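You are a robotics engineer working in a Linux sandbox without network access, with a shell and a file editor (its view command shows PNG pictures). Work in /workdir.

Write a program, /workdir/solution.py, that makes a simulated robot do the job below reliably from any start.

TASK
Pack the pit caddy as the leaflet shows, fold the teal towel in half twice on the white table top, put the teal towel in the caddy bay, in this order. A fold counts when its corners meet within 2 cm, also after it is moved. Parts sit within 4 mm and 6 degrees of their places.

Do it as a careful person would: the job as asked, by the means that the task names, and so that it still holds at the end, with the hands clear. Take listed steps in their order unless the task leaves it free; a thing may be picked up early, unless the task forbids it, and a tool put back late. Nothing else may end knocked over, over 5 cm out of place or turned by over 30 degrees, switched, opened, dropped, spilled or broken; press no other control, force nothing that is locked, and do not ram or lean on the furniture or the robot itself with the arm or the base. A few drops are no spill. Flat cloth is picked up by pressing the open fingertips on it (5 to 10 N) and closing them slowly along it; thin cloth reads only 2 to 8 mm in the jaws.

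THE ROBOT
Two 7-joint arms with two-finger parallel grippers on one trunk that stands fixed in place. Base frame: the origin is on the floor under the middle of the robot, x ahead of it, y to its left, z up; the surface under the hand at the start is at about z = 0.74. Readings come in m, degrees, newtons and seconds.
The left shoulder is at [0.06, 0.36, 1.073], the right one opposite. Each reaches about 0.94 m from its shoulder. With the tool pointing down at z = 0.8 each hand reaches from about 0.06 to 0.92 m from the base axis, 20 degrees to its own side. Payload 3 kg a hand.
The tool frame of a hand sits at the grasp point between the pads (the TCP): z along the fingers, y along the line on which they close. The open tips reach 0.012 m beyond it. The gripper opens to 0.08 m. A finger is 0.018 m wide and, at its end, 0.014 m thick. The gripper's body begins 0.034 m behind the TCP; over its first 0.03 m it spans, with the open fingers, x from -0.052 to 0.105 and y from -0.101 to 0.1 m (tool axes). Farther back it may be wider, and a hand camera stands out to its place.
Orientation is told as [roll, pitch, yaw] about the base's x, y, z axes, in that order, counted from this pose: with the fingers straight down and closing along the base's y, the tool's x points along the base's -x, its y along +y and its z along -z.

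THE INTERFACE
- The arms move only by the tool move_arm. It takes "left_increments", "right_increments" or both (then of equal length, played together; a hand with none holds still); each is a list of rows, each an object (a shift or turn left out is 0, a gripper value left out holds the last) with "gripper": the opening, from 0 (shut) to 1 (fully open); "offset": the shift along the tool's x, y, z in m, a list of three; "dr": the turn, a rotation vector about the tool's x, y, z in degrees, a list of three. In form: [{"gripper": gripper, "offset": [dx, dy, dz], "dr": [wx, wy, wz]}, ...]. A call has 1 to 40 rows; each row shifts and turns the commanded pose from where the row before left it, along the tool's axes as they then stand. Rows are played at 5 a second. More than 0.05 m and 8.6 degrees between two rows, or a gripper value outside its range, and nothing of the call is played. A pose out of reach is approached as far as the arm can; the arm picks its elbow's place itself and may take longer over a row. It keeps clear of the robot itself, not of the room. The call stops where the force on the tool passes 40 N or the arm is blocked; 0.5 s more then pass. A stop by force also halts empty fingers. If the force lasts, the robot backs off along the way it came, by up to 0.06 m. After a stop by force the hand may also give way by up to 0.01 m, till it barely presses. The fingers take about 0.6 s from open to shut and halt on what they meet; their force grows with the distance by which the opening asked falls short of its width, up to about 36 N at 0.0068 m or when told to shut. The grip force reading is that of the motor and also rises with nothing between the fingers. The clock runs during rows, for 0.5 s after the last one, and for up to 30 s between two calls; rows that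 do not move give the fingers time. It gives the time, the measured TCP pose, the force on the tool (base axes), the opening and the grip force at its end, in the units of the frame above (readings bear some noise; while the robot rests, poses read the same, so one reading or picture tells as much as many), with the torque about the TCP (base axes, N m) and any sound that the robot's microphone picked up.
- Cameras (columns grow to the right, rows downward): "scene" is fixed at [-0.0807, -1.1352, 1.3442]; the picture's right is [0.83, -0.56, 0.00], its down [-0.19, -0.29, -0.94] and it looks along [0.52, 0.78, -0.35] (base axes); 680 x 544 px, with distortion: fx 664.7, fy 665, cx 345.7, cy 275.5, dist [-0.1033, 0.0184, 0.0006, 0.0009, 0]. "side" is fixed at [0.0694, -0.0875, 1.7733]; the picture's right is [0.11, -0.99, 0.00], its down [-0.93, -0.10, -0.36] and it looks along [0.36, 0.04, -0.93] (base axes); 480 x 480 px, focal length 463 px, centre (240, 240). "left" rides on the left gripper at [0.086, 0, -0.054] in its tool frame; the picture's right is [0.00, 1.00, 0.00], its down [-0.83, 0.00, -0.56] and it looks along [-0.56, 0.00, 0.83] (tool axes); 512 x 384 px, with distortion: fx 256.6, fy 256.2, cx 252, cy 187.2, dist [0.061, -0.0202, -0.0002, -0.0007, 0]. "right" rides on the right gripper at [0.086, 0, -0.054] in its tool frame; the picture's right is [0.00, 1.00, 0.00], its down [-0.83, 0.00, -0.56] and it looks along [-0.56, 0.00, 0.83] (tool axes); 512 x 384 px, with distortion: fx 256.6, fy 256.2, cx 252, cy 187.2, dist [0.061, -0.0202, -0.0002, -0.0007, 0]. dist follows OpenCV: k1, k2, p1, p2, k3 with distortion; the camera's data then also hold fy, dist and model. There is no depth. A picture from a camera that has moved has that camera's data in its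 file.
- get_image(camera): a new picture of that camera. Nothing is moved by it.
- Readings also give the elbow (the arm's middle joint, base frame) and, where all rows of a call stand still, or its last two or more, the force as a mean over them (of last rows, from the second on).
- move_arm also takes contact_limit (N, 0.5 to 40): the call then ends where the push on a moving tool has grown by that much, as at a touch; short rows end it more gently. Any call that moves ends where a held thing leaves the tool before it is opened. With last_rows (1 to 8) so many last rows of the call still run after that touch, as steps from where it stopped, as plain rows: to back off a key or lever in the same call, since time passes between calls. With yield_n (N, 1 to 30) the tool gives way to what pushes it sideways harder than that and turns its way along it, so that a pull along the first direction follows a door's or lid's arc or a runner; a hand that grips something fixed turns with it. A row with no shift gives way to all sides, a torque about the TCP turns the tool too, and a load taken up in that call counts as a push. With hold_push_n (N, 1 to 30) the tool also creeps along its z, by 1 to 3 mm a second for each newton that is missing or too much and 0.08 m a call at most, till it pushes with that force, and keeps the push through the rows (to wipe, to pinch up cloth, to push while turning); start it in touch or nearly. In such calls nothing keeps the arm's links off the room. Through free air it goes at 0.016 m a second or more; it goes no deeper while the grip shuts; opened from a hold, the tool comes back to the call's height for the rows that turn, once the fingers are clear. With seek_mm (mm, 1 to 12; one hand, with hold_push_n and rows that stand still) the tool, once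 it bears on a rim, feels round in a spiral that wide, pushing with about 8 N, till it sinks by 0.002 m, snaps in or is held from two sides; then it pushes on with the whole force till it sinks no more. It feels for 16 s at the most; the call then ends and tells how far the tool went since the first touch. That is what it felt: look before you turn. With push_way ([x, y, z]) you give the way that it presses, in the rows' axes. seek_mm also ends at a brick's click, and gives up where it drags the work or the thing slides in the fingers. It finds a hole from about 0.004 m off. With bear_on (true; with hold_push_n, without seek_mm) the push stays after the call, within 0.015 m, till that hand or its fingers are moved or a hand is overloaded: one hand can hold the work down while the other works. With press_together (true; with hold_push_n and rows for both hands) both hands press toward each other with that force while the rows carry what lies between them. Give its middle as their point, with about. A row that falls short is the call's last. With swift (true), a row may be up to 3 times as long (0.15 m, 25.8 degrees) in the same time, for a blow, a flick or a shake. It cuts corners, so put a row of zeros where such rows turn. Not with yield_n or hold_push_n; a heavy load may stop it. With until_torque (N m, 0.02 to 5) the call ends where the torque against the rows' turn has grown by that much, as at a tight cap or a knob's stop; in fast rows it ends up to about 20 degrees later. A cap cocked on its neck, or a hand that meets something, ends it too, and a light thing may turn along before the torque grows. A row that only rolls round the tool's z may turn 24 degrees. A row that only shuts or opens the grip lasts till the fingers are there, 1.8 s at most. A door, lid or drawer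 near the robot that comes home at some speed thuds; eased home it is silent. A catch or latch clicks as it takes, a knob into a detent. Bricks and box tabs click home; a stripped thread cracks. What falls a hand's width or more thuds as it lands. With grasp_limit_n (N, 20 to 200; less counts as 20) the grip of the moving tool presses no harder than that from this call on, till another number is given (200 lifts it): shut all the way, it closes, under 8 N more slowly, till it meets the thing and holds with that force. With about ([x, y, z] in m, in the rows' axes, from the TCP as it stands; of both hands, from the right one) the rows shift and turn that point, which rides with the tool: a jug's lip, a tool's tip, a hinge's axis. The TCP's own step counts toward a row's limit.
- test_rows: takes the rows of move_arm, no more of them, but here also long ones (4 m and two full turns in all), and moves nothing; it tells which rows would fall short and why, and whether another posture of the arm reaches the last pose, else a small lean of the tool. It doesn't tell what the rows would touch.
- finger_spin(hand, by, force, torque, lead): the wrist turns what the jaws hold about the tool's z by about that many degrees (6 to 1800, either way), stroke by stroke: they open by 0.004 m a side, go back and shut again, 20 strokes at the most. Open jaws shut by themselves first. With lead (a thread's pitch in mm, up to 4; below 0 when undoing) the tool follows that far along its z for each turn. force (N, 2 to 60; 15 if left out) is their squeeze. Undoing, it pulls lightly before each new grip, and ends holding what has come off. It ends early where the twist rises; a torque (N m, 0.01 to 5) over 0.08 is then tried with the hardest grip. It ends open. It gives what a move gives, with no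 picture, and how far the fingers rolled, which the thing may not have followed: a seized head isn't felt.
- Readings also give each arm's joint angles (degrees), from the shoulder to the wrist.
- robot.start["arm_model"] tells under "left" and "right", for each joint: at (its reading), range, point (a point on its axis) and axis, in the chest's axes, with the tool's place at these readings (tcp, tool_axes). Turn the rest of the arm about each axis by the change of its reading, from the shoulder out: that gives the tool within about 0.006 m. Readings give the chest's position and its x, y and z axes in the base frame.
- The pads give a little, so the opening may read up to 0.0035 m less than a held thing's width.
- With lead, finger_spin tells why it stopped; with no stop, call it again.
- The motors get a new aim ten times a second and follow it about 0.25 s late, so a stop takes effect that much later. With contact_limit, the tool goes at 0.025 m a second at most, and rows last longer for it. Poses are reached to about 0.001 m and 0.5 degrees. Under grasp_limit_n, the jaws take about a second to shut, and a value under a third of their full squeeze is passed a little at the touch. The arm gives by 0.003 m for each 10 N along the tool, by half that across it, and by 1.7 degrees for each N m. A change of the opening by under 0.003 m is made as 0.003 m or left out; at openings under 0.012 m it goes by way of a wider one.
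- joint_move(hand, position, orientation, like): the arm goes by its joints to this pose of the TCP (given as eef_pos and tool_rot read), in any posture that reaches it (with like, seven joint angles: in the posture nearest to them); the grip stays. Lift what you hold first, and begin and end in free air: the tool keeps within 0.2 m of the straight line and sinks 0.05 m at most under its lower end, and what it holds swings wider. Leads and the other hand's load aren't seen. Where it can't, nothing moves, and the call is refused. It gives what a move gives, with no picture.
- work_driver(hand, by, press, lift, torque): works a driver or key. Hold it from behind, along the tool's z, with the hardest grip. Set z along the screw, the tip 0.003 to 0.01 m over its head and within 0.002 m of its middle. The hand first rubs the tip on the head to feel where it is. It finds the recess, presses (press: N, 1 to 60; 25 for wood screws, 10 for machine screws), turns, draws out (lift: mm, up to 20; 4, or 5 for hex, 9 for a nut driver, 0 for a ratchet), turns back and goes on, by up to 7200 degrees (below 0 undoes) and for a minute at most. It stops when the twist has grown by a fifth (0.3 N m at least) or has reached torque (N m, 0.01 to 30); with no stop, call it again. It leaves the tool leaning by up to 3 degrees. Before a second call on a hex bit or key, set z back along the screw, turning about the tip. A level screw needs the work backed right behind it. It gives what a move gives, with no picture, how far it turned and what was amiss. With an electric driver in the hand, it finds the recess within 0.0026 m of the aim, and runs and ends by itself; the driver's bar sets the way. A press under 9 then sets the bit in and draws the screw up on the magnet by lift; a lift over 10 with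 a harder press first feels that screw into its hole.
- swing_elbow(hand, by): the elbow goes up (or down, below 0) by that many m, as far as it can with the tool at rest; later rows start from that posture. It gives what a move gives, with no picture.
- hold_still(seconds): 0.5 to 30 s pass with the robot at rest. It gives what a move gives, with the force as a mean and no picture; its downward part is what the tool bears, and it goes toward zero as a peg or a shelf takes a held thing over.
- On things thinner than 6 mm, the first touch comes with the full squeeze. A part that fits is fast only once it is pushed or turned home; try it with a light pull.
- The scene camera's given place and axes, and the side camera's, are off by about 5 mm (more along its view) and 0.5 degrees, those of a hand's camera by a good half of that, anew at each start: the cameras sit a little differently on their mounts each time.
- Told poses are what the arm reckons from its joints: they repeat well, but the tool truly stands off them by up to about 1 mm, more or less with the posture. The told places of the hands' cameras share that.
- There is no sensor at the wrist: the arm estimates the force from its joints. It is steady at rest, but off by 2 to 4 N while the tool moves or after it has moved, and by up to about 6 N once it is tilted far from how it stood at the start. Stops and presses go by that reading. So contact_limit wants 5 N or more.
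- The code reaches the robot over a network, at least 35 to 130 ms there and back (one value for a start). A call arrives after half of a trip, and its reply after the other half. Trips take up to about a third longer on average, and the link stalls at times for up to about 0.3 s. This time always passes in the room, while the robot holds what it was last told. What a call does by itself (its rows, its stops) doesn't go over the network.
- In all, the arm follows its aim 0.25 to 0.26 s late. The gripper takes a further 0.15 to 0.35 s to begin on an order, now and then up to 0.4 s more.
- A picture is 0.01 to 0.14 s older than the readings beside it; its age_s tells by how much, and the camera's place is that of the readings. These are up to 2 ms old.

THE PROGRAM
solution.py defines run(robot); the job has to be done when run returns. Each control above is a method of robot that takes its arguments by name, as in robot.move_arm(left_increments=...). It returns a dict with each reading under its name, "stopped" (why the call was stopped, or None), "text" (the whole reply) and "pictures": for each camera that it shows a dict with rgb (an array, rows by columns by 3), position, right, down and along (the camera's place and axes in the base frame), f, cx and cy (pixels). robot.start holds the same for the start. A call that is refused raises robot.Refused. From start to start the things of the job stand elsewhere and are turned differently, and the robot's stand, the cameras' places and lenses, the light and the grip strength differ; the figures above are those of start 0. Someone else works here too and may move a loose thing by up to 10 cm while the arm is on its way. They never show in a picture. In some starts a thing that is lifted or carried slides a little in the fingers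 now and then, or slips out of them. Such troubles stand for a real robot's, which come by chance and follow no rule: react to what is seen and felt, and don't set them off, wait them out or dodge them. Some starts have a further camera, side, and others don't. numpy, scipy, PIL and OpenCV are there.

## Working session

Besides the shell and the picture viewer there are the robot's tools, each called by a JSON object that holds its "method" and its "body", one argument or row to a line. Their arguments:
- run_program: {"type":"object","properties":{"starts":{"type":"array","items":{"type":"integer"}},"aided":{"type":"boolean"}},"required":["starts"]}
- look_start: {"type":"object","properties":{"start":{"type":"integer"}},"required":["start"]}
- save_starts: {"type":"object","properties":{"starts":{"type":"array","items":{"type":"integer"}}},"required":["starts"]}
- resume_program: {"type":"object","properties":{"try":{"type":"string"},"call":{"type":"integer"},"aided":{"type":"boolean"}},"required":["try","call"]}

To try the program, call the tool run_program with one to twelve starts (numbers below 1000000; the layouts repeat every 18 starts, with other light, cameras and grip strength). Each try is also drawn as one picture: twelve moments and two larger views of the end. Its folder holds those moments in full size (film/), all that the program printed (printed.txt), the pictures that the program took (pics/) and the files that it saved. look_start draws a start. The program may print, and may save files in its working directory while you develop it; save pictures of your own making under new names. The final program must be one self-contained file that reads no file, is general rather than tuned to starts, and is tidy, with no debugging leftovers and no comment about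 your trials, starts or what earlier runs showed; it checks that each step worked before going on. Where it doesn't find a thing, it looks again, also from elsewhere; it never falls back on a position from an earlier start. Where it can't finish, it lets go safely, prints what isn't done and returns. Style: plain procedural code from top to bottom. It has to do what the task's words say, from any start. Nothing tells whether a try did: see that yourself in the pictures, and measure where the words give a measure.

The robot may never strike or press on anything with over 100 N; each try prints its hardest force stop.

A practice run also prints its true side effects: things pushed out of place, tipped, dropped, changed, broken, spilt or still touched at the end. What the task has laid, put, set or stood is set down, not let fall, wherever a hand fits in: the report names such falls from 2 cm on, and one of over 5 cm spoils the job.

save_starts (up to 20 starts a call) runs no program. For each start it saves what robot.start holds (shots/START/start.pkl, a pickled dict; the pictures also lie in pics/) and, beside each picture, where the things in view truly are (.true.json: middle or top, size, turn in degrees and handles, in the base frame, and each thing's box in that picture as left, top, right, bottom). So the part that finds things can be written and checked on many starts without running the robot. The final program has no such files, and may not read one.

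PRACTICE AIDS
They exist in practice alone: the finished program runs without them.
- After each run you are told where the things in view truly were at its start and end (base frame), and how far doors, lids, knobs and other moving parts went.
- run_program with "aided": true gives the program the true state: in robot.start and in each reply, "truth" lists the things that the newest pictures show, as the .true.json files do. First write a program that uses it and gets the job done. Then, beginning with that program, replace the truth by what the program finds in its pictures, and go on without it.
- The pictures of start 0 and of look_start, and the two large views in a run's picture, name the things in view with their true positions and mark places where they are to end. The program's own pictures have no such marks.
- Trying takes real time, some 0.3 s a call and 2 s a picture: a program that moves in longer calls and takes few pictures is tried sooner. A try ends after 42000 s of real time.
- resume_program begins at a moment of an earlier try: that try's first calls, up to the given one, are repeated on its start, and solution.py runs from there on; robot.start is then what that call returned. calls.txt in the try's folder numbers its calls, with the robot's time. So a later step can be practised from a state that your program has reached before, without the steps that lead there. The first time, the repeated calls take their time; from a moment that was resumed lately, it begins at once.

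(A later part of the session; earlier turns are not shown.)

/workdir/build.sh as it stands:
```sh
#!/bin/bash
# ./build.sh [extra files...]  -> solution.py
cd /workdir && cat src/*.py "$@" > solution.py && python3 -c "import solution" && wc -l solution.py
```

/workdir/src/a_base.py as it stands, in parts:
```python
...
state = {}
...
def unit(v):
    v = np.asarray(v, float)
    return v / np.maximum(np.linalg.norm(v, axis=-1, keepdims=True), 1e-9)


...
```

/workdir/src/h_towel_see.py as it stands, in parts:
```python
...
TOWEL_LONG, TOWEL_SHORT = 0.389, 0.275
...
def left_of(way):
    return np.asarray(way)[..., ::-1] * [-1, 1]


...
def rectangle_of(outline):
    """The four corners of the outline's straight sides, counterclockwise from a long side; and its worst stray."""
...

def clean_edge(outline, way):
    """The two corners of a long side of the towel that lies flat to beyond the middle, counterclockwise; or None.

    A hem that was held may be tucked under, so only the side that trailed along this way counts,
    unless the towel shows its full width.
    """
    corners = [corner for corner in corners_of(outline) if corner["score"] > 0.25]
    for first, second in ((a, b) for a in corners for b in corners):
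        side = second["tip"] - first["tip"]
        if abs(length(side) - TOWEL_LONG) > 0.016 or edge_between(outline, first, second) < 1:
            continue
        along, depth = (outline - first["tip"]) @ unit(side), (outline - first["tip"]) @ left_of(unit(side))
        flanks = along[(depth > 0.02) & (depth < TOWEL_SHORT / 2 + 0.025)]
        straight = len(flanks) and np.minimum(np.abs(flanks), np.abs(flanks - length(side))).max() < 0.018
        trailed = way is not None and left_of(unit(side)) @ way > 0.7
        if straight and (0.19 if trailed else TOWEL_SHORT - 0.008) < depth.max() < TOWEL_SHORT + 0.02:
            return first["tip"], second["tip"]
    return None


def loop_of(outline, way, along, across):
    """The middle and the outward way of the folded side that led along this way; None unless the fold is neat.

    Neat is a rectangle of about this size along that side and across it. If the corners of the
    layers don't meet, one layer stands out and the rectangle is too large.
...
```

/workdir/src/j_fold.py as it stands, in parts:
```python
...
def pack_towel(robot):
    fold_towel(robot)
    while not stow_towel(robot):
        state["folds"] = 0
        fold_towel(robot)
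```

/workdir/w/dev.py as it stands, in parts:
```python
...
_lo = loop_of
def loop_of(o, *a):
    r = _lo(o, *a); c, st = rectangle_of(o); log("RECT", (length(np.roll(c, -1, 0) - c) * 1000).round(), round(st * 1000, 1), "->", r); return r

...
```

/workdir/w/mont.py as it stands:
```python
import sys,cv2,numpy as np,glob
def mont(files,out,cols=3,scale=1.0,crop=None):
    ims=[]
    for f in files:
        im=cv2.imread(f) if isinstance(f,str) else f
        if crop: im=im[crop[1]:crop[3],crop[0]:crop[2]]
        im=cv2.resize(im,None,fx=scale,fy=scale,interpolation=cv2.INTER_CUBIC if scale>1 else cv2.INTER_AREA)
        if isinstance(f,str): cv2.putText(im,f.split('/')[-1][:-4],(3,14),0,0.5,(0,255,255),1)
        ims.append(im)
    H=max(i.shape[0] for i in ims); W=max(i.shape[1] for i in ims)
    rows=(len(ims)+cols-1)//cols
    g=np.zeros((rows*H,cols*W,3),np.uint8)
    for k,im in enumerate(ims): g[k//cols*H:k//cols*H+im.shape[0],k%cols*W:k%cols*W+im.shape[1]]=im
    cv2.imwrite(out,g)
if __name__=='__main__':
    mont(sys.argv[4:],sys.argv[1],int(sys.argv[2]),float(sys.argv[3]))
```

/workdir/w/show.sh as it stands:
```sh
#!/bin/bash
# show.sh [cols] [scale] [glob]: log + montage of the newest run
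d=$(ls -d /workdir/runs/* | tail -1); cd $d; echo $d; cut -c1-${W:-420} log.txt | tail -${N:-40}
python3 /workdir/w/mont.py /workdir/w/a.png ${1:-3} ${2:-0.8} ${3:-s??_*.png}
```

{"method": "resume_program", "body": {
  "try": "036_start0",
  "call": 632,
  "aided": true
}}

```text
start 0: the program ran to its end; ended at 1286 s after 150 calls; force stops 1, the hardest at 40 N; side effects: none; picture: runs/049_start0/film.png
truly, at the start (base frame, m): white dish wheel middle [0.401, -0.104, 0.752], turned -163.0 degrees; white dish wheel middle [0.381, -0.009, 0.752], turned -73.0 degrees; white dish wheel middle [0.522, -0.069, 0.752], turned 60.0 degrees; white dish wheel middle [0.614, -0.023, 0.752], turned -75.0 degrees; red oil bottle middle [0.305, -0.12, 0.784], turned 99.0 degrees; yellow oil bottle middle [0.663, 0.083, 0.784], turned 179.0 degrees; green oil bottle middle [0.4, -0.232, 0.784], turned -148.0 degrees; purple oil bottle middle [0.53, -0.155, 0.784], turned -168.0 degrees; short race pack middle [0.52, -0.224, 0.788], turned -136.0 degrees; short race pack middle [0.629, -0.112, 0.788], turned -123.0 degrees; teal towel middle [0.697, -0.257, 0.759], its own corners [[0.663, -0.213, 0.744], [0.61, -0.301, 0.741], [0.785, -0.3, 0.741], [0.756, -0.135, 0.741]], 24% lying open; white table top top [0.6, -0.25, 0.74], turned -90.0 degrees; caddy bay top [0.408, 0.18, 0.744], turned -90.0 degrees; leaflet middle [0.795, 0.13, 0.873], turned -88.0 degrees; pit caddy middle [0.46, 0.18, 0.799], turned -90.0 degrees; yellow club t-shirt middle [0.475, -0.608, 0.776], its own corners (two of the hem, then the upper outer ends) [[0.396, -0.607, 0.742], [0.468, -0.597, 0.742], [0.522, -0.7, 0.741], [0.42, -0.525, 0.741]], the middle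 of its top edge [0.556, -0.62, 0.745], 19% lying open
truly, at the end (base frame, m): white dish wheel middle [0.554, 0.269, 0.831], turned 177.0 degrees; white dish wheel middle [0.554, 0.268, 0.756], turned -114.0 degrees; white dish wheel middle [0.553, 0.269, 0.806], turned -73.0 degrees; white dish wheel middle [0.554, 0.268, 0.781], turned 116.0 degrees; red oil bottle middle [0.528, 0.209, 0.788], turned 39.0 degrees; yellow oil bottle middle [0.58, 0.209, 0.788], turned 119.0 degrees; green oil bottle middle [0.528, 0.079, 0.788], turned -116.0 degrees; purple oil bottle middle [0.58, 0.079, 0.788], turned 163.0 degrees; short race pack middle [0.554, 0.122, 0.792], turned 90.0 degrees; short race pack middle [0.554, 0.165, 0.792], turned -90.0 degrees; teal towel middle [0.522, -0.28, 0.743], its own corners [[0.722, -0.33, 0.741], [0.722, -0.324, 0.741], [0.382, -0.125, 0.742], [0.382, -0.129, 0.741]], 51% lying open; white table top top [0.6, -0.25, 0.74], turned -90.0 degrees; caddy bay top [0.408, 0.18, 0.744], turned -90.0 degrees; yellow club t-shirt middle [0.475, -0.608, 0.776], its own corners (two of the hem, then the upper outer ends) [[0.396, -0.607, 0.742], [0.468, -0.597, 0.742], [0.522, -0.7, 0.741], [0.42, -0.525, 0.741]], the middle of its top edge [0.556, -0.62, 0.745], 19% lying open; pit caddy middle [0.46, 0.18, 0.799], turned -90.0 degrees
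Traceback (most recent call last):
  File "solution.py", line 2182, in run
    _packed_state(r); experiment(r)
                      ~~~~~~~~~~^^^
  File "solution.py", line 2285, in experiment
    pack_towel(robot)
    ~~~~~~~~~~^^^^^^^
  File "solution.py", line 2027, in pack_towel
    fold_towel(robot)
    ~~~~~~~~~~^^^^^^^
  File "solution.py", line 1951, in fold_towel
    raise Unfinished("the towel could not be folded neatly")
<run_path>.Unfinished: the towel could not be folded neatly
```

```bash
cd /workdir; N=200 W=220 w/show.sh 4 0.8 | grep -v "SWING\|set_jaws\|move None"
```

```text
/workdir/runs/049_start0
   6 1007.4 TRUE [ 0.396 -0.429  0.751  0.601 -0.423  0.741  0.635 -0.044  0.741  0.402 -0.054  0.759] [0.205 0.381 0.234 0.375 0.453 0.42 ]
   6 1007.4 clean_edge -> None 
   6 1007.4 > spread_once
   7 1007.4   in_reach -> True 
   7 1007.4  plan_pair -> [3.185, {left:[{tip:[ 0.65   -0.0425],inward:[-0.7107 -0.7034],angle:89.8,score:0.9998,index:316}, -180.2, 87.74, 12],right:[{tip:[ 0.6344 -0.437 ],inward:[-0.6397  0.7687],angle:92.07,score:0.6
  14 1027.3   nip  left [  0.608   -0.0477   0.7536   0.      12.     -90.0516] -> True {left:0.0026,right:0.0499} 
  14 1027.3  take_corner -> 1 
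  22 1043.8   nip  right [  0.5955  -0.397    0.7539   0.     -15.      84.7658] -> False {left:0.0026,right:0} 
  32 1053.4    STOP stopped in row 13 (right hand): the held thing left the tool; the commanded pose is now the measured one [] [r, [ 0.5906 -0.3976  0.7569], [-1.4 -0.3  2.3], 0.0054, [ 0.05 -0.1  -0.17], [ -0.1 -14.8  
  35 1062.8   nip  right [  0.5897  -0.3967   0.7539   0.     -15.      84.7658] -> True {left:0.0026,right:0.0022} 
  35 1062.8  take_corner -> -1 
  38 1067.9   STOP stopped in row 4 (right hand): touch; the commanded pose now lies on the row's line, as far along as the tool got [] [l, [ 0.4995 -0.0357  1.1395], [ 0.4 -4.9 -1.1], 0.0026] [r, [ 0.5009 -0.4048  1.139
  39 1070.1  pull_taut  0.46 -> 0.3634 
  40 1070.1   in_reach -> True 
  43 1081.4  lay_down -> True [0.7071 0.7071] [  0.54  -0.08   0.79  -0.1  -15.   -45.2 ] [  0.8   -0.33   0.79   0.06  12.13 135.09] 
  45 1084.4 spread_once -> None 
  52 1095.0 TRUE [ 0.708 -0.462  0.749  0.784 -0.346  0.745  0.522 -0.06   0.744  0.428 -0.201  0.754] [0.139 0.388 0.17  0.383 0.443 0.385]
  52 1095.0 clean_edge -> [[ 0.425  -0.2044], [ 0.7079 -0.4583]] 
  52 1095.0 > fold_along  [ 0.425  -0.2044] [ 0.7079 -0.4583]
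  53 1095.0  in_reach -> True 
  56 1103.5  edge_near view56l [ 0.5142 -0.105 ] [-0.7442  0.6679] -> [ 0.5149 -0.1057] 
  57 1103.5  edge_near view57r [ 0.7971 -0.3589] [ 0.7442 -0.6679] -> [ 0.7915 -0.3539] 
  61 1112.4  nip  left [  0.528   -0.1175   0.7539   0.     -15.     -41.9061] -> False {left:0,right:0.0499} 
  67 1127.1  nip  left [  0.528   -0.1175   0.7539   0.     -15.     -41.9061] -> True {left:0.0029,right:0.0499} 
  71 1135.1  nip  right [  0.7873  -0.3501   0.7536   0.      12.     138.0939] -> True {left:0.0029,right:0.0029} 
  74 1139.1   STOP stopped in row 5 (left hand): touch; the commanded pose now lies on the row's line, as far along as the tool got [] [l, [ 0.5215 -0.1102  0.9233], [ 2.6 -3.9 -1.8], 0.0022] [r, [ 0.7957 -0.3576  0.9249
  75 1141.5  pull_taut  0.389 -> 0.3633 
  76 1141.5   in_reach -> True 
  79 1150.1  lay_down -> True [0.5   0.866] [  0.44  -0.06   0.77   0.02 -14.92 -29.95] [  0.75  -0.25   0.77  -0.05  11.98 150.02] 
  82 1158.2 fold_along -> True 
  89 1169.5 TRUE [ 0.698 -0.355  0.749  0.685 -0.315  0.742  0.385 -0.057  0.742  0.359 -0.173  0.755] [0.043 0.396 0.12  0.385 0.432 0.356]
  89 1169.5 RECT [381. 139. 401. 189.] 14.3 -> None
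  89 1169.5 clean_edge -> None 
  89 1169.5 > spread_once
  90 1169.5   in_reach -> True 
  90 1169.5  plan_pair -> [3.469, {left:[{tip:[ 0.3531 -0.1738],inward:[0.961  0.2765],angle:100,score:0.4049,index:0}, 16.05, 152.7, -15],right:[{tip:[ 0.6969 -0.3511],inward:[-0.3558  0.9345],angle:94.31,score:0.9299,i
  98 1192.8   nip  left [  0.4037  -0.1679   0.7539   0.     -15.     -73.9495] -> True {left:0.0026,right:0.0499} 
  98 1192.8  take_corner -> -1 
 105 1202.9   nip  right [  0.7     -0.3135   0.7536   0.      12.     155.8451] -> True {left:0.0026,right:0.0022} 
 105 1202.9  take_corner -> 1 
 109 1210.1   STOP stopped in row 4 (right hand): touch; the commanded pose now lies on the row's line, as far along as the tool got [] [l, [ 0.5004 -0.0476  1.1399], [-0.2 -3.6 -0.3], 0.0026] [r, [ 0.5012 -0.3915  1.141
 110 1212.3  pull_taut  0.46 -> 0.3369 
 111 1212.3   in_reach -> True 
 114 1224.3  lay_down -> True [-0.5   -0.866] [  0.37  -0.32   0.79   0.04 -15.09 -29.96] [  0.67  -0.49   0.79   0.07  11.96 150.  ] 
 117 1228.8 spread_once -> None 
 123 1239.0 TRUE [ 0.661 -0.509  0.741  0.78  -0.326  0.741  0.452 -0.11   0.741  0.361 -0.333  0.744] [0.218 0.393 0.241 0.348 0.45  0.419]
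 123 1239.0 clean_edge -> [[ 0.7795 -0.3243], [ 0.4521 -0.1106]] 
 123 1239.0 > fold_along  [ 0.7795 -0.3243] [ 0.4521 -0.1106]
 124 1239.0  in_reach -> True 
 127 1246.9  edge_near view127l [ 0.3791 -0.2224] [-0.8374  0.5467] -> [ 0.3808 -0.2235] 
 128 1246.9  edge_near view128r [ 0.7065 -0.4361] [ 0.8374 -0.5467] -> [ 0.7086 -0.4375] 
 132 1256.1  nip  left [  0.3955  -0.2331   0.7539   0.     -15.     -33.1383] -> True {left:0.0026,right:0.0499} 
 139 1266.6  nip  right [  0.6938  -0.4279   0.7539   0.     -15.     146.8617] -> True {left:0.0026,right:0.0026} 
 142 1270.7   STOP stopped in row 4 (left hand): touch; the commanded pose now lies on the row's line, as far along as the tool got [] [l, [ 0.3915 -0.2294  0.926 ], [ 3.7 -2.8 -0.2], 0.0026] [r, [ 0.6999 -0.4309  0.924 
 143 1272.9  pull_taut  0.389 -> 0.3622 
 144 1272.9   in_reach -> True 
 147 1281.6  lay_down -> True [-0.5   -0.866] [  0.34  -0.24   0.77   0.04 -14.98 -30.09] [  0.65  -0.42   0.77   0.   -14.82 149.98] 
 150 1285.8 fold_along -> True 
 150 1285.8 Traceback (most recent call last):
  File "solution.py", line 2182, in run
    _packed_state(r); experiment(r)
                      ~~~~~~~~~~^^^
  File "solution.py", line 2285, in experiment
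    pack_towel(robot)
    ~~~~~~~~~~^^^^^^^
  File "solution.py", line 2027, in pack_towel
    fold_towel(robot)
    ~~~~~~~~~~^^^^^^^
  File "solution.py", line 1951, in fold_towel
    raise Unfinished("the towel could not be folded neatly")
<run_path>.Unfinished: the towel could not be folded neatly
```

```bash
cd /workdir
python3 w/mont.py w/a.png 4 1.0 runs/049*/s??_*.png; grep -n "40\.\|at 40" runs/049*/log.txt | grep STOP | cut -c1-200; head -3 runs/049*/calls.txt; tail -2 runs/049*/calls.txt | cut -c1-200
```

```text
1 2.2 s move_arm
2 2.4 s get_image
3 2.6 s get_image
781 1284.4 s move_arm
782 1285.8 s swing_elbow
```

View /workdir/w/a.png

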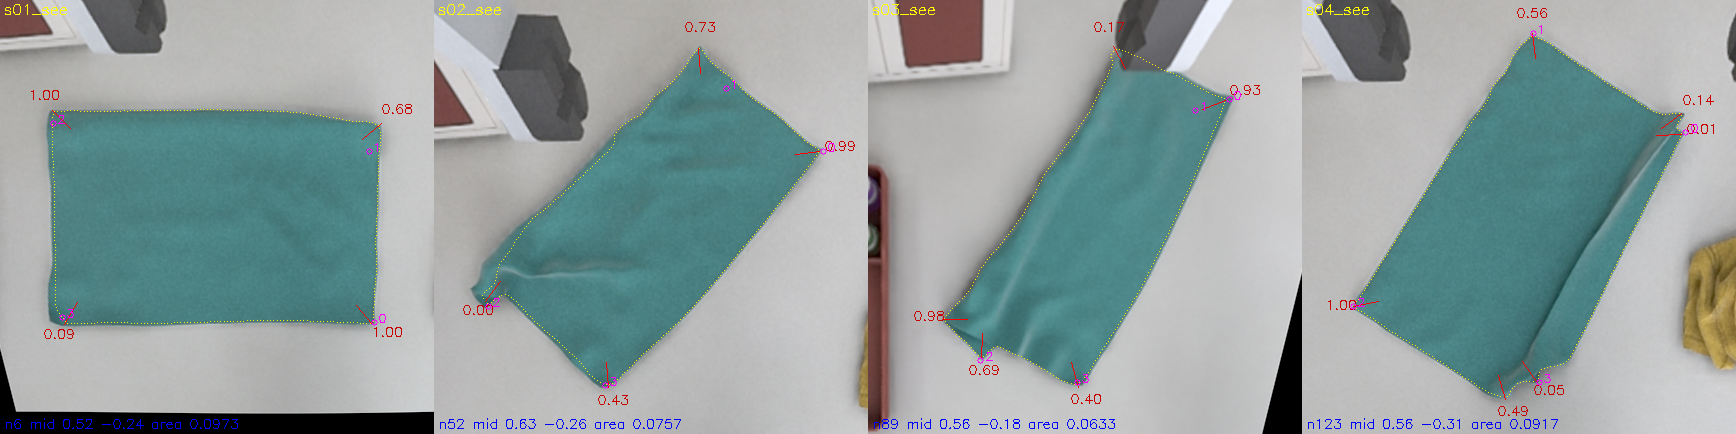

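```bash
cd /workdir && python3 - <<'EOF'
p='/workdir/src/h_towel_see.py'; s=open(p).read()
a=s.index('def clean_edge'); b=s.index('def loop_of')
s=s[:a]+'''def clean_edge(outline, way):
    """The two corners of a long side of the towel that lies flat to beyond the middle, counterclockwise; or None.

    A hem that was held may be tucked under a little, so only the side that trailed along this way counts,
    unless the towel shows its full width.
    """
    corners = rectangle_of(outline)[0]
    for first, second in (corners[:2], corners[2:]):
        ahead = unit(second - first)
        along, depth = (outline - first) @ ahead, (outline - first) @ left_of(ahead)
        flanks = [along[(depth > 0.02) & (depth < TOWEL_SHORT / 2 + 0.025) & (side * (along - TOWEL_LONG / 2) > 0)]
                  for side in (-1, 1)]
        if min(map(len, flanks)) < 50 or max(map(np.ptp, flanks)) > 0.02:
            continue
        start, end = map(np.median, flanks)
        base = depth[(depth < 0.1) & (along > start + 0.025) & (along < end - 0.025)]
        trailed = way is not None and left_of(ahead) @ way > 0.7
        if (abs(end - start - TOWEL_LONG) < 0.018 and len(base) and np.abs(base).max() < 0.011
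                and -(0.055 if trailed else 0.008) < np.median(depth[depth > 0.19].tolist() or 0) - TOWEL_SHORT < 0.02):
            return first + start * ahead, first + end * ahead
    return None


'''+s[b:]
open(p,'w').write(s)
EOF
cat > w/e1.py <<'EOF'
CKPT = 0
def experiment(robot):
    state.update(way=np.array([-1.0, 0.0]), folds=1, rounds=29)
    pack_towel(robot)
EOF
./build.sh w/dev.py w/exp.py w/e1.py
```

```text
2288 solution.py
```

{"method": "resume_program", "body": {
  "try": "038_start0",
  "call": 665,
  "aided": true
}}

```text
start 0: the program ran to its end; ended at 1114 s after 29 calls; force stops 1, the hardest at 40 N; side effects: none; picture: runs/050_start0/film.png
truly, at the start (base frame, m): white dish wheel middle [0.401, -0.104, 0.752], turned -163.0 degrees; white dish wheel middle [0.381, -0.009, 0.752], turned -73.0 degrees; white dish wheel middle [0.522, -0.069, 0.752], turned 60.0 degrees; white dish wheel middle [0.614, -0.023, 0.752], turned -75.0 degrees; red oil bottle middle [0.305, -0.12, 0.784], turned 99.0 degrees; yellow oil bottle middle [0.663, 0.083, 0.784], turned 179.0 degrees; green oil bottle middle [0.4, -0.232, 0.784], turned -148.0 degrees; purple oil bottle middle [0.53, -0.155, 0.784], turned -168.0 degrees; short race pack middle [0.52, -0.224, 0.788], turned -136.0 degrees; short race pack middle [0.629, -0.112, 0.788], turned -123.0 degrees; teal towel middle [0.697, -0.257, 0.759], its own corners [[0.663, -0.213, 0.744], [0.61, -0.301, 0.741], [0.785, -0.3, 0.741], [0.756, -0.135, 0.741]], 24% lying open; white table top top [0.6, -0.25, 0.74], turned -90.0 degrees; caddy bay top [0.408, 0.18, 0.744], turned -90.0 degrees; leaflet middle [0.795, 0.13, 0.873], turned -88.0 degrees; pit caddy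 middle [0.46, 0.18, 0.799], turned -90.0 degrees; yellow club t-shirt middle [0.475, -0.608, 0.776], its own corners (two of the hem, then the upper outer ends) [[0.396, -0.607, 0.742], [0.468, -0.597, 0.742], [0.522, -0.7, 0.741], [0.42, -0.525, 0.741]], the middle of its top edge [0.556, -0.62, 0.745], 19% lying open
truly, at the end (base frame, m): white dish wheel middle [0.554, 0.269, 0.831], turned 177.0 degrees; white dish wheel middle [0.554, 0.268, 0.756], turned -114.0 degrees; white dish wheel middle [0.553, 0.269, 0.806], turned -73.0 degrees; white dish wheel middle [0.554, 0.268, 0.781], turned 116.0 degrees; red oil bottle middle [0.528, 0.209, 0.788], turned 39.0 degrees; yellow oil bottle middle [0.58, 0.209, 0.788], turned 119.0 degrees; green oil bottle middle [0.528, 0.079, 0.788], turned -116.0 degrees; purple oil bottle middle [0.58, 0.079, 0.788], turned 163.0 degrees; short race pack middle [0.554, 0.122, 0.792], turned 90.0 degrees; short race pack middle [0.554, 0.165, 0.792], turned -90.0 degrees; teal towel middle [0.651, -0.278, 0.744], its own corners [[0.706, -0.497, 0.748], [0.798, -0.32, 0.741], [0.56, -0.095, 0.741], [0.425, -0.244, 0.753]], 85% lying open; white table top top [0.6, -0.25, 0.74], turned -90.0 degrees; caddy bay top [0.408, 0.18, 0.744], turned -90.0 degrees; pit caddy middle [0.46, 0.18, 0.799], turned -90.0 degrees; leaflet middle [0.81, 0.128, 0.873], turned -85.0 degrees; yellow club t-shirt middle [0.475, -0.608, 0.776], its own corners (two of the hem, then the upper outer ends) [[0.396, -0.607, 0.742], [0.468, -0.597, 0.742], [0.522, -0.7, 0.741], [0.42, -0.525, 0.741]], the middle of its top edge [0.556, -0.62, 0.745], 19% lying open
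Traceback (most recent call last):
  File "solution.py", line 2185, in run
    _packed_state(r); experiment(r)
                      ~~~~~~~~~~^^^
  File "solution.py", line 2288, in experiment
    pack_towel(robot)
    ~~~~~~~~~~^^^^^^^
  File "solution.py", line 2030, in pack_towel
    fold_towel(robot)
    ~~~~~~~~~~^^^^^^^
  File "solution.py", line 1954, in fold_towel
    raise Unfinished("the towel could not be folded neatly")
<run_path>.Unfinished: the towel could not be folded neatly
```

```bash
cd /workdir; N=200 W=220 w/show.sh 4 0.8 | grep -v "SWING\|set_jaws\|move None"
```

```text
/workdir/runs/050_start0
   6 1060.6 TRUE [ 0.513 -0.432  0.741  0.519 -0.431  0.741  0.521 -0.038  0.742  0.518 -0.036  0.741] [0.006 0.393 0.004 0.396 0.394 0.395]
   6 1060.6 RECT [391. 137. 392. 135.] 5.8 -> [[ 0.388  -0.2338], [-1.      0.0008]]
   6 1060.6 clean_edge -> None 
   6 1060.6 > fold_across  [ 0.388  -0.2338] [-1.      0.0008]
   6 1060.6 fold_across -> False 
   6 1060.6 > spread_once
   7 1060.6   in_reach -> True 
   7 1060.6  plan_pair -> [5.182, {left:[{tip:[ 0.5206 -0.038 ],inward:[-0.7074 -0.7068],angle:91.46,score:0.9917,index:262}, -180, 89.69, 12],right:[{tip:[ 0.5184 -0.4291],inward:[-0.6913  0.7226],angle:95.45,score:0.89
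  14 1079.9   nip  left [  0.479   -0.0435   0.7536   0.      12.     -90.0233] -> True {left:0.0022,right:0.0499} 
  14 1079.9  take_corner -> 1 
  20 1093.8   nip  right [ 0.4873 -0.3875  0.7536  0.     12.     43.73  ] -> True {left:0.0022,right:0.0022} 
  20 1093.8  take_corner -> -1 
  23 1098.8   STOP stopped in row 4 (left hand): touch; the commanded pose now lies on the row's line, as far along as the tool got [] [l, [ 0.5007 -0.0411  1.1407], [ 0.7 -2.4 -1. ], 0.0019] [r, [ 0.4992 -0.3995  1.1408
  24 1101.0  pull_taut  0.46 -> 0.3499 
  25 1101.0   in_reach -> True 
  27 1111.0  lay_down -> True [0.7071 0.7071] [  0.55  -0.08   0.79  -0.02 -15.05 -45.  ] [  0.79  -0.33   0.79   0.02  12.05 134.98] 
  29 1114.0 spread_once -> None 
  29 1114.0 Traceback (most recent call last):
  File "solution.py", line 2185, in run
    _packed_state(r); experiment(r)
                      ~~~~~~~~~~^^^
  File "solution.py", line 2288, in experiment
    pack_towel(robot)
    ~~~~~~~~~~^^^^^^^
  File "solution.py", line 2030, in pack_towel
    fold_towel(robot)
    ~~~~~~~~~~^^^^^^^
  File "solution.py", line 1954, in fold_towel
    raise Unfinished("the towel could not be folded neatly")
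<run_path>.Unfinished: the towel could not be folded neatly
```

```bash
cd /workdir && ls && wc -l src/*.py && cat src/j_fold.py
```

```text
build.sh
ckpt
pics
runs
shots
solution.py
src
start0
w
   78 src/a_base.py
  201 src/b_cam.py
  171 src/c_move.py
  100 src/d_world.py
  274 src/e_find.py
  109 src/f_survey.py
  340 src/g_pack.py
  195 src/h_towel_see.py
  315 src/i_towel.py
  250 src/j_fold.py
   13 src/y_run.py
 2046 total


# ---------------------------------------------------------------- folding the towel
# Each fold is made by lifting the towel along its fold line, so that the halves hang side by side,
# and sweeping it down on the table with the fold leading.

STRIP, PACKET = (TOWEL_LONG + 0.003, TOWEL_SHORT / 2), (TOWEL_SHORT / 2 + 0.002, TOWEL_LONG / 2 + 0.007)
SWEEP_SLIP = 0.004  # The half that lands on top gains this much in the sweep.
RIDGE_LIFT, RIDGE_REACH, RIDGE_TIPS, RIDGE_SLOPE = 0.085, 0.112, 0.05, 17
GATE = np.array([BAY[0], -CADDY_HALF[1] - 0.065])
SCOOP_OPENING, SCOOP_ROLL = 0.03, 7


def sweep_course(hang, end):
    return np.array([[0, hang + 0.025], [0.8 * hang, 0.72 * hang], [1.45 * hang, end + 0.01], [1.45 * hang + 0.02, end]])


def ridge_ways(first, loop, outward):
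    """The poses for the second fold: one hand pinches the loop and lifts it, the other takes the ridge that rises."""
    second, out = OTHER[first], np.concatenate([outward, np.zeros(outward.shape[:-1] + (4,))], -1)
    pinch = fingertips_down(loop - 0.005 * outward, wrist_yaw(first, loop, heading(-outward))[0], -15)
    take = raised(fingertips_down(loop - (0.005 + RIDGE_REACH) * outward,
                                  wrist_yaw(second, loop, heading(outward))[0], -33), RIDGE_TIPS)
    lifted = pinch + [0, 0, RIDGE_LIFT, 0, -5, 0]
    return {first: np.stack([pinch, lifted, lifted], -2),
            second: np.stack([raised(take, 0.06) - 0.07 * out, raised(take, 0.04) - 0.04 * out, take], -2)}


def ridge_effort(first, loop, outward):
    crossed = np.maximum(-SIDE[first] * outward[..., 1] - 0.35, 0)
    return effort(ridge_ways(first, loop, outward)) + 10 * crossed


def strip_lays(leads, pitches, spacing):
    """The ways of laying the first fold, rated also by how well the second one can follow."""
    course = sweep_course(TOWEL_SHORT / 2 - 0.02, 0.012)
    frames, costs = free_frames(np.arange(-60, 61, 10), leads, course, TOWEL_LONG + 0.02)
    if len(frames):
        later = np.min([ridge_effort(hand, frames[:, :2] + 0.015 * travel(frames), travel(frames)) for hand in HANDS], 0)
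        costs += 2 * np.maximum(later, 0.6) + 2 * (later > 1)
    return rate_lays(frames, costs, pitches, spacing, course)


def fold_along(robot, first, second):
    """Folds the spread towel along its length, given the corners of its flat side; False if the arms can't."""
    inward, cloud = left_of(unit(second - first)), obstacles()
    ends = dict(zip(HANDS, sorted((first, second), key=lambda end: -end[1])))
    across = unit(ends["left"] - ends["right"])
    onward = np.sign(-left_of(across) @ inward)

    def pose_at(hand, edge, pitch):
        spot = edge - SIDE[hand] * across * 0.012
        return fingertips_down(spot, wrist_yaw(hand, spot, heading(across) - 90 - 90 * SIDE[hand])[0], pitch)

    def poses_for(pitches, depth):
        return {hand: pose_at(hand, ends[hand] + depth * inward, pitches[hand]) for hand in HANDS}

    options = [dict(zip(HANDS, pitches)) for pitches in lattice(NIP_PITCHES, NIP_PITCHES)]
    for pitches in sorted(options, key=lambda pitches: max(effort(approach(poses_for(pitches, STRIP[1]))), 0.6)):
        lays = strip_lays([-1, 1], pitches, TOWEL_LONG - 0.04)
        poses = poses_for(pitches, STRIP[1])
        if lays and free_hands(poses.values(), cloud) and can_approach(robot, poses):
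            break
    else:
        return False
    lead = min(lays, key=lambda lay: lay[0] + 0.4 * (lay[1][3] != onward))[1][3]
    depth = TOWEL_SHORT / 2 - SWEEP_SLIP * lead * onward
    if move(robot, approach(poses_for(pitches, depth)), opening=NIP_OPENING):
        return True
    edges = {hand: edge_near(look(robot, hand), ends[hand] + depth * inward, SIDE[hand] * across) for hand in HANDS}
    if any(edge is None for edge in edges.values()):
        return True
    for hand in HANDS:
        for _ in range(3):
            if nip(robot, hand, pose_at(hand, edges[hand], pitches[hand])):
                break
            leave_cloth(robot, [hand], NIP_OPENING)
        else:
            leave_cloth(robot, HANDS)
            return True
    if lift(robot, HANDS, 0.185):
        spacing = pull_taut(robot, TOWEL_LONG)
        if all(map(has_cloth, HANDS)) and lay_down(robot, strip_lays([lead], pitches, spacing), HANDS):
            leave_cloth(robot, HANDS)
            state["folds"] = 1
            return True
    give_up(robot)
    return True


def packet_lays(pitches, spacing):
    """The ways of laying the second fold so that it points at the end of the caddy's bay."""
    course = sweep_course(TOWEL_LONG / 2 - 0.022, 0.014)
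    before, aside, askew, lead = lattice(span(0.07, 0.19, 0.02), span(-0.04, 0.1, 0.02), np.arange(-30, 31, 10), [-1, 1]).T
    way = direction(state["caddy"][2] + 90 + askew)
    ends = in_caddy(GATE)[:2] - way * before[:, None] - left_of(way) * aside[:, None]
    frames = np.c_[ends, heading(way * lead[:, None]), lead]
    rim = lattice(np.linspace(-course[-1, 0], 0, 4), [-0.08, 0.08])
    room = room_at(ends[:, None] + way[:, None] * rim[:, :1] + left_of(way)[:, None] * rim[:, 1:]).min(axis=1)
    swing = np.abs(frames[:, 2] + 90 - heading(state["aim"]["left"] - state["aim"]["right"]) % 360)
    costs = 0.006 * np.abs(askew) + 0.5 * np.abs(aside) / before + 0.001 * np.abs(wrap(swing))
    fit = (room > 0.01) & (np.abs(frames[:, 2]) < 115) & (np.abs(aside) < 0.6 * before)
    return rate_lays(frames[fit], costs[fit], pitches, spacing, course)


def take_ridge(robot, first, loop, outward):
    """Gets hold of the strip's fold line with both hands and brings it level; False if a hand misses."""
    second = OTHER[first]
    for further in (0.0, 0.002, -0.002):
        ways = ridge_ways(first, loop + further * outward, outward)
        if nip(robot, first, ways[first][0]) and has_cloth(first, 4):
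            break
        leave_cloth(robot, [first], NIP_OPENING)
    else:
        return False
    if go(robot, first, ways[first][1], step=0.01):
        return False
    for lower in (0.0, 0.012):
        if go(robot, second, *raised(ways[second][1:], -lower), step=0.025, opening=0.08):
            return False
        note(robot.move_arm(**{second + "_increments": [{"gripper": part} for part in (0.7, 0.45, 0.2, 0.0)]}))
        if has_cloth(second, 4):
            pivot, pose = state["aim"][first], state["aim"][second]
            tilt = Rotation.from_rotvec(np.r_[left_of(outward), 0] * RIDGE_SLOPE, degrees=True).as_matrix()
            level = pose_from(pivot[:3] + tilt @ (pose[:3] - pivot[:3]), tilt @ tool_axes(pose))
            level[5] = pose[5]
            return not move(robot, {first: [raised(pivot, 0.135)], second: [raised(level, 0.135)]}, step=0.015)
        set_jaws(robot, second, 0.08)
    return False


def fold_across(robot, loop, outward):
    """Folds the strip in half, given the middle of its folded side; False if the arms can't."""
    cloud = obstacles()
    for first in sorted(HANDS, key=lambda hand: ridge_effort(hand, loop, outward)):
        ways = ridge_ways(first, loop, outward)
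        lead_in = approach({hand: raised(way[0], 0 if hand == first else -0.1) for hand, way in ways.items()})
        if (ridge_effort(first, loop, outward) < 1.15 and effort(lead_in) < 1.15
                and all(free_hands(way, cloud, 0.08) for way in ways.values())
                and in_reach(robot, {hand: [*lead_in[hand], *raised(ways[hand], 0.003)] for hand in HANDS})):
            break
    else:
        return False
    if move(robot, lead_in, opening=NIP_OPENING):
        return True
    loop = edge_near(look(robot, first), loop, outward)
    if loop is None:
        return True
    if take_ridge(robot, first, loop, outward) and all(has_cloth(hand, 4) for hand in HANDS):
        aims = state["aim"]
        lays = packet_lays({hand: aims[hand][4] for hand in HANDS}, length((aims["left"] - aims["right"])[:2]))
        if lay_down(robot, lays, HANDS):
            leave_cloth(robot, HANDS)
            state["folds"] = 2
            return True
    give_up(robot)
    return True


def fold_towel(robot):
    """Spreads the towel till it lies flat and folds it twice, starting anew whenever a fold isn't neat."""
    while state["rounds"] < 30:
        state["rounds"] += 1
        outline = see_towel(robot)
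        strip = loop_of(outline, state["way"], *STRIP) if state["folds"] == 1 else None
        edge = clean_edge(outline, None if state["folds"] else state["way"])
        if not (strip and fold_across(robot, *strip)) and not (edge and fold_along(robot, *edge)):
            spread_once(robot, outline)
        if state["folds"] == 2:
            return
    raise Unfinished("the towel could not be folded neatly")


# ---------------------------------------------------------------- putting the towel away

def see_packet(robot, spot):
    """Looks straight down at the folded towel and the caddy; returns the towel's outline, or None."""
    stand_back(robot)
    for ahead in (0.055, 0.11):
        place = np.r_[max(spot[0] + ahead, 0.42), (2 * spot[1] + state["caddy"][1]) / 3, state["table"] + SAFE_HEIGHT]
        view = look_from(robot, "left", np.r_[place, 0, 25, 0])
        outline = towel_outline([view], *work_area(), height=0.004)
        if outline is not None and follow_caddy(view):
            break
    return outline


def draw_packet(robot, loop, outward, course):
    """Scoops up the packet's fold and draws it along a course of places in the caddy's frame and heights.

    Most of the packet stays on what it lies on, which keeps the layers together.
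    """
    roll = np.radians(SCOOP_ROLL)
    spots = np.array([in_caddy(spot)[:2] for spot in course[:, :2]])
    yaws = segment(wrap(heading(outward) - 90), state["caddy"][2], len(course) + 1)[1:]

    def way_for(loop, pitch):
        scoop = fingertips_down(loop + outward * (0.0095 - SCOOP_OPENING / 2), wrap(heading(outward) - 90), pitch)
        scoop += [0, 0, roll * (SCOOP_OPENING / 2 + FINGERTIP[2]), -SCOOP_ROLL, 0, 0]
        scoop[2] += CADDY_FLOOR * (np.abs(caddy_spots(loop)) < CADDY_HALF).all()
        return np.vstack([scoop, fingertips_down(spots, yaws, pitch) + course[:, 2:] * np.eye(6)[2]])

    cloud = obstacles()
    for pitch in sorted((-15, 12, 20), key=lambda pitch: max(effort({"left": way_for(loop, pitch)}), 0.5)):
        way = way_for(loop, pitch)
        if free_hands(way, cloud, SCOOP_OPENING, 0.002) and in_reach(robot, {"left": [raised(way[0], 0.12), *way]}):
            break
    else:
        return False
    if hop(robot, {"left": raised(way[0], 0.12)}, opening=SCOOP_OPENING):
        return False
    loop = edge_near(look(robot, "left"), loop, outward)
    if loop is None:
        return False
    way = way_for(loop, pitch)
    done = nip(robot, "left", way[0], slide=1.0) and has_cloth("left", 4)
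    if done:
        done = not go(robot, "left", raised(state["aim"]["left"], 0.01), *way[1:], step=0.012) and has_cloth("left")
        state["way"] = direction(state["aim"]["left"][5] + 90)
    leave_cloth(robot, ["left"], 0.026)
    return done


def stow_towel(robot):
    """Draws the packet up to the bay's end, looks at it again and draws it in; False if it isn't neat."""
    spot, lined_up = state["aim"]["left"][:2] / 2 + state["aim"]["right"][:2] / 2 - 0.08 * state["way"], False
    for _ in range(7):
        outline = see_packet(robot, spot)
        packet = None if outline is None else loop_of(outline, state["way"], *PACKET)
        if packet is None:
            return False
        if (np.abs(caddy_spots(outline) - BAY) < BAY_HALF + 0.002).all():
            return True
        spot, grip = outline.mean(axis=0), caddy_spots(packet[0] - 0.02 * packet[1])
        if lined_up:
            over = np.array([[-0.165, 0.07], [-0.14, 0.085], [-0.10, 0.085], [-0.04, 0.055], [0.02, 0.035], [0.086, 0.018]])
            course = np.c_[np.full(len(over), BAY[0]), over][over[:, 0] > min(grip[1] + 0.015, 0.08)]
        else:
            goal = np.r_[GATE[0], max(GATE[1] - 0.02, grip[1] + 0.02)]
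            course = np.c_[segment(grip, goal, 4)[1:], [0.06, 0.04, 0.014]]
        if draw_packet(robot, *packet, course):
            spot, lined_up = state["aim"]["left"][:2] - 0.08 * state["way"], True
    raise Unfinished("the folded towel could not be put into the bay")


def pack_towel(robot):
    fold_towel(robot)
    while not stow_towel(robot):
        state["folds"] = 0
        fold_towel(robot)
```

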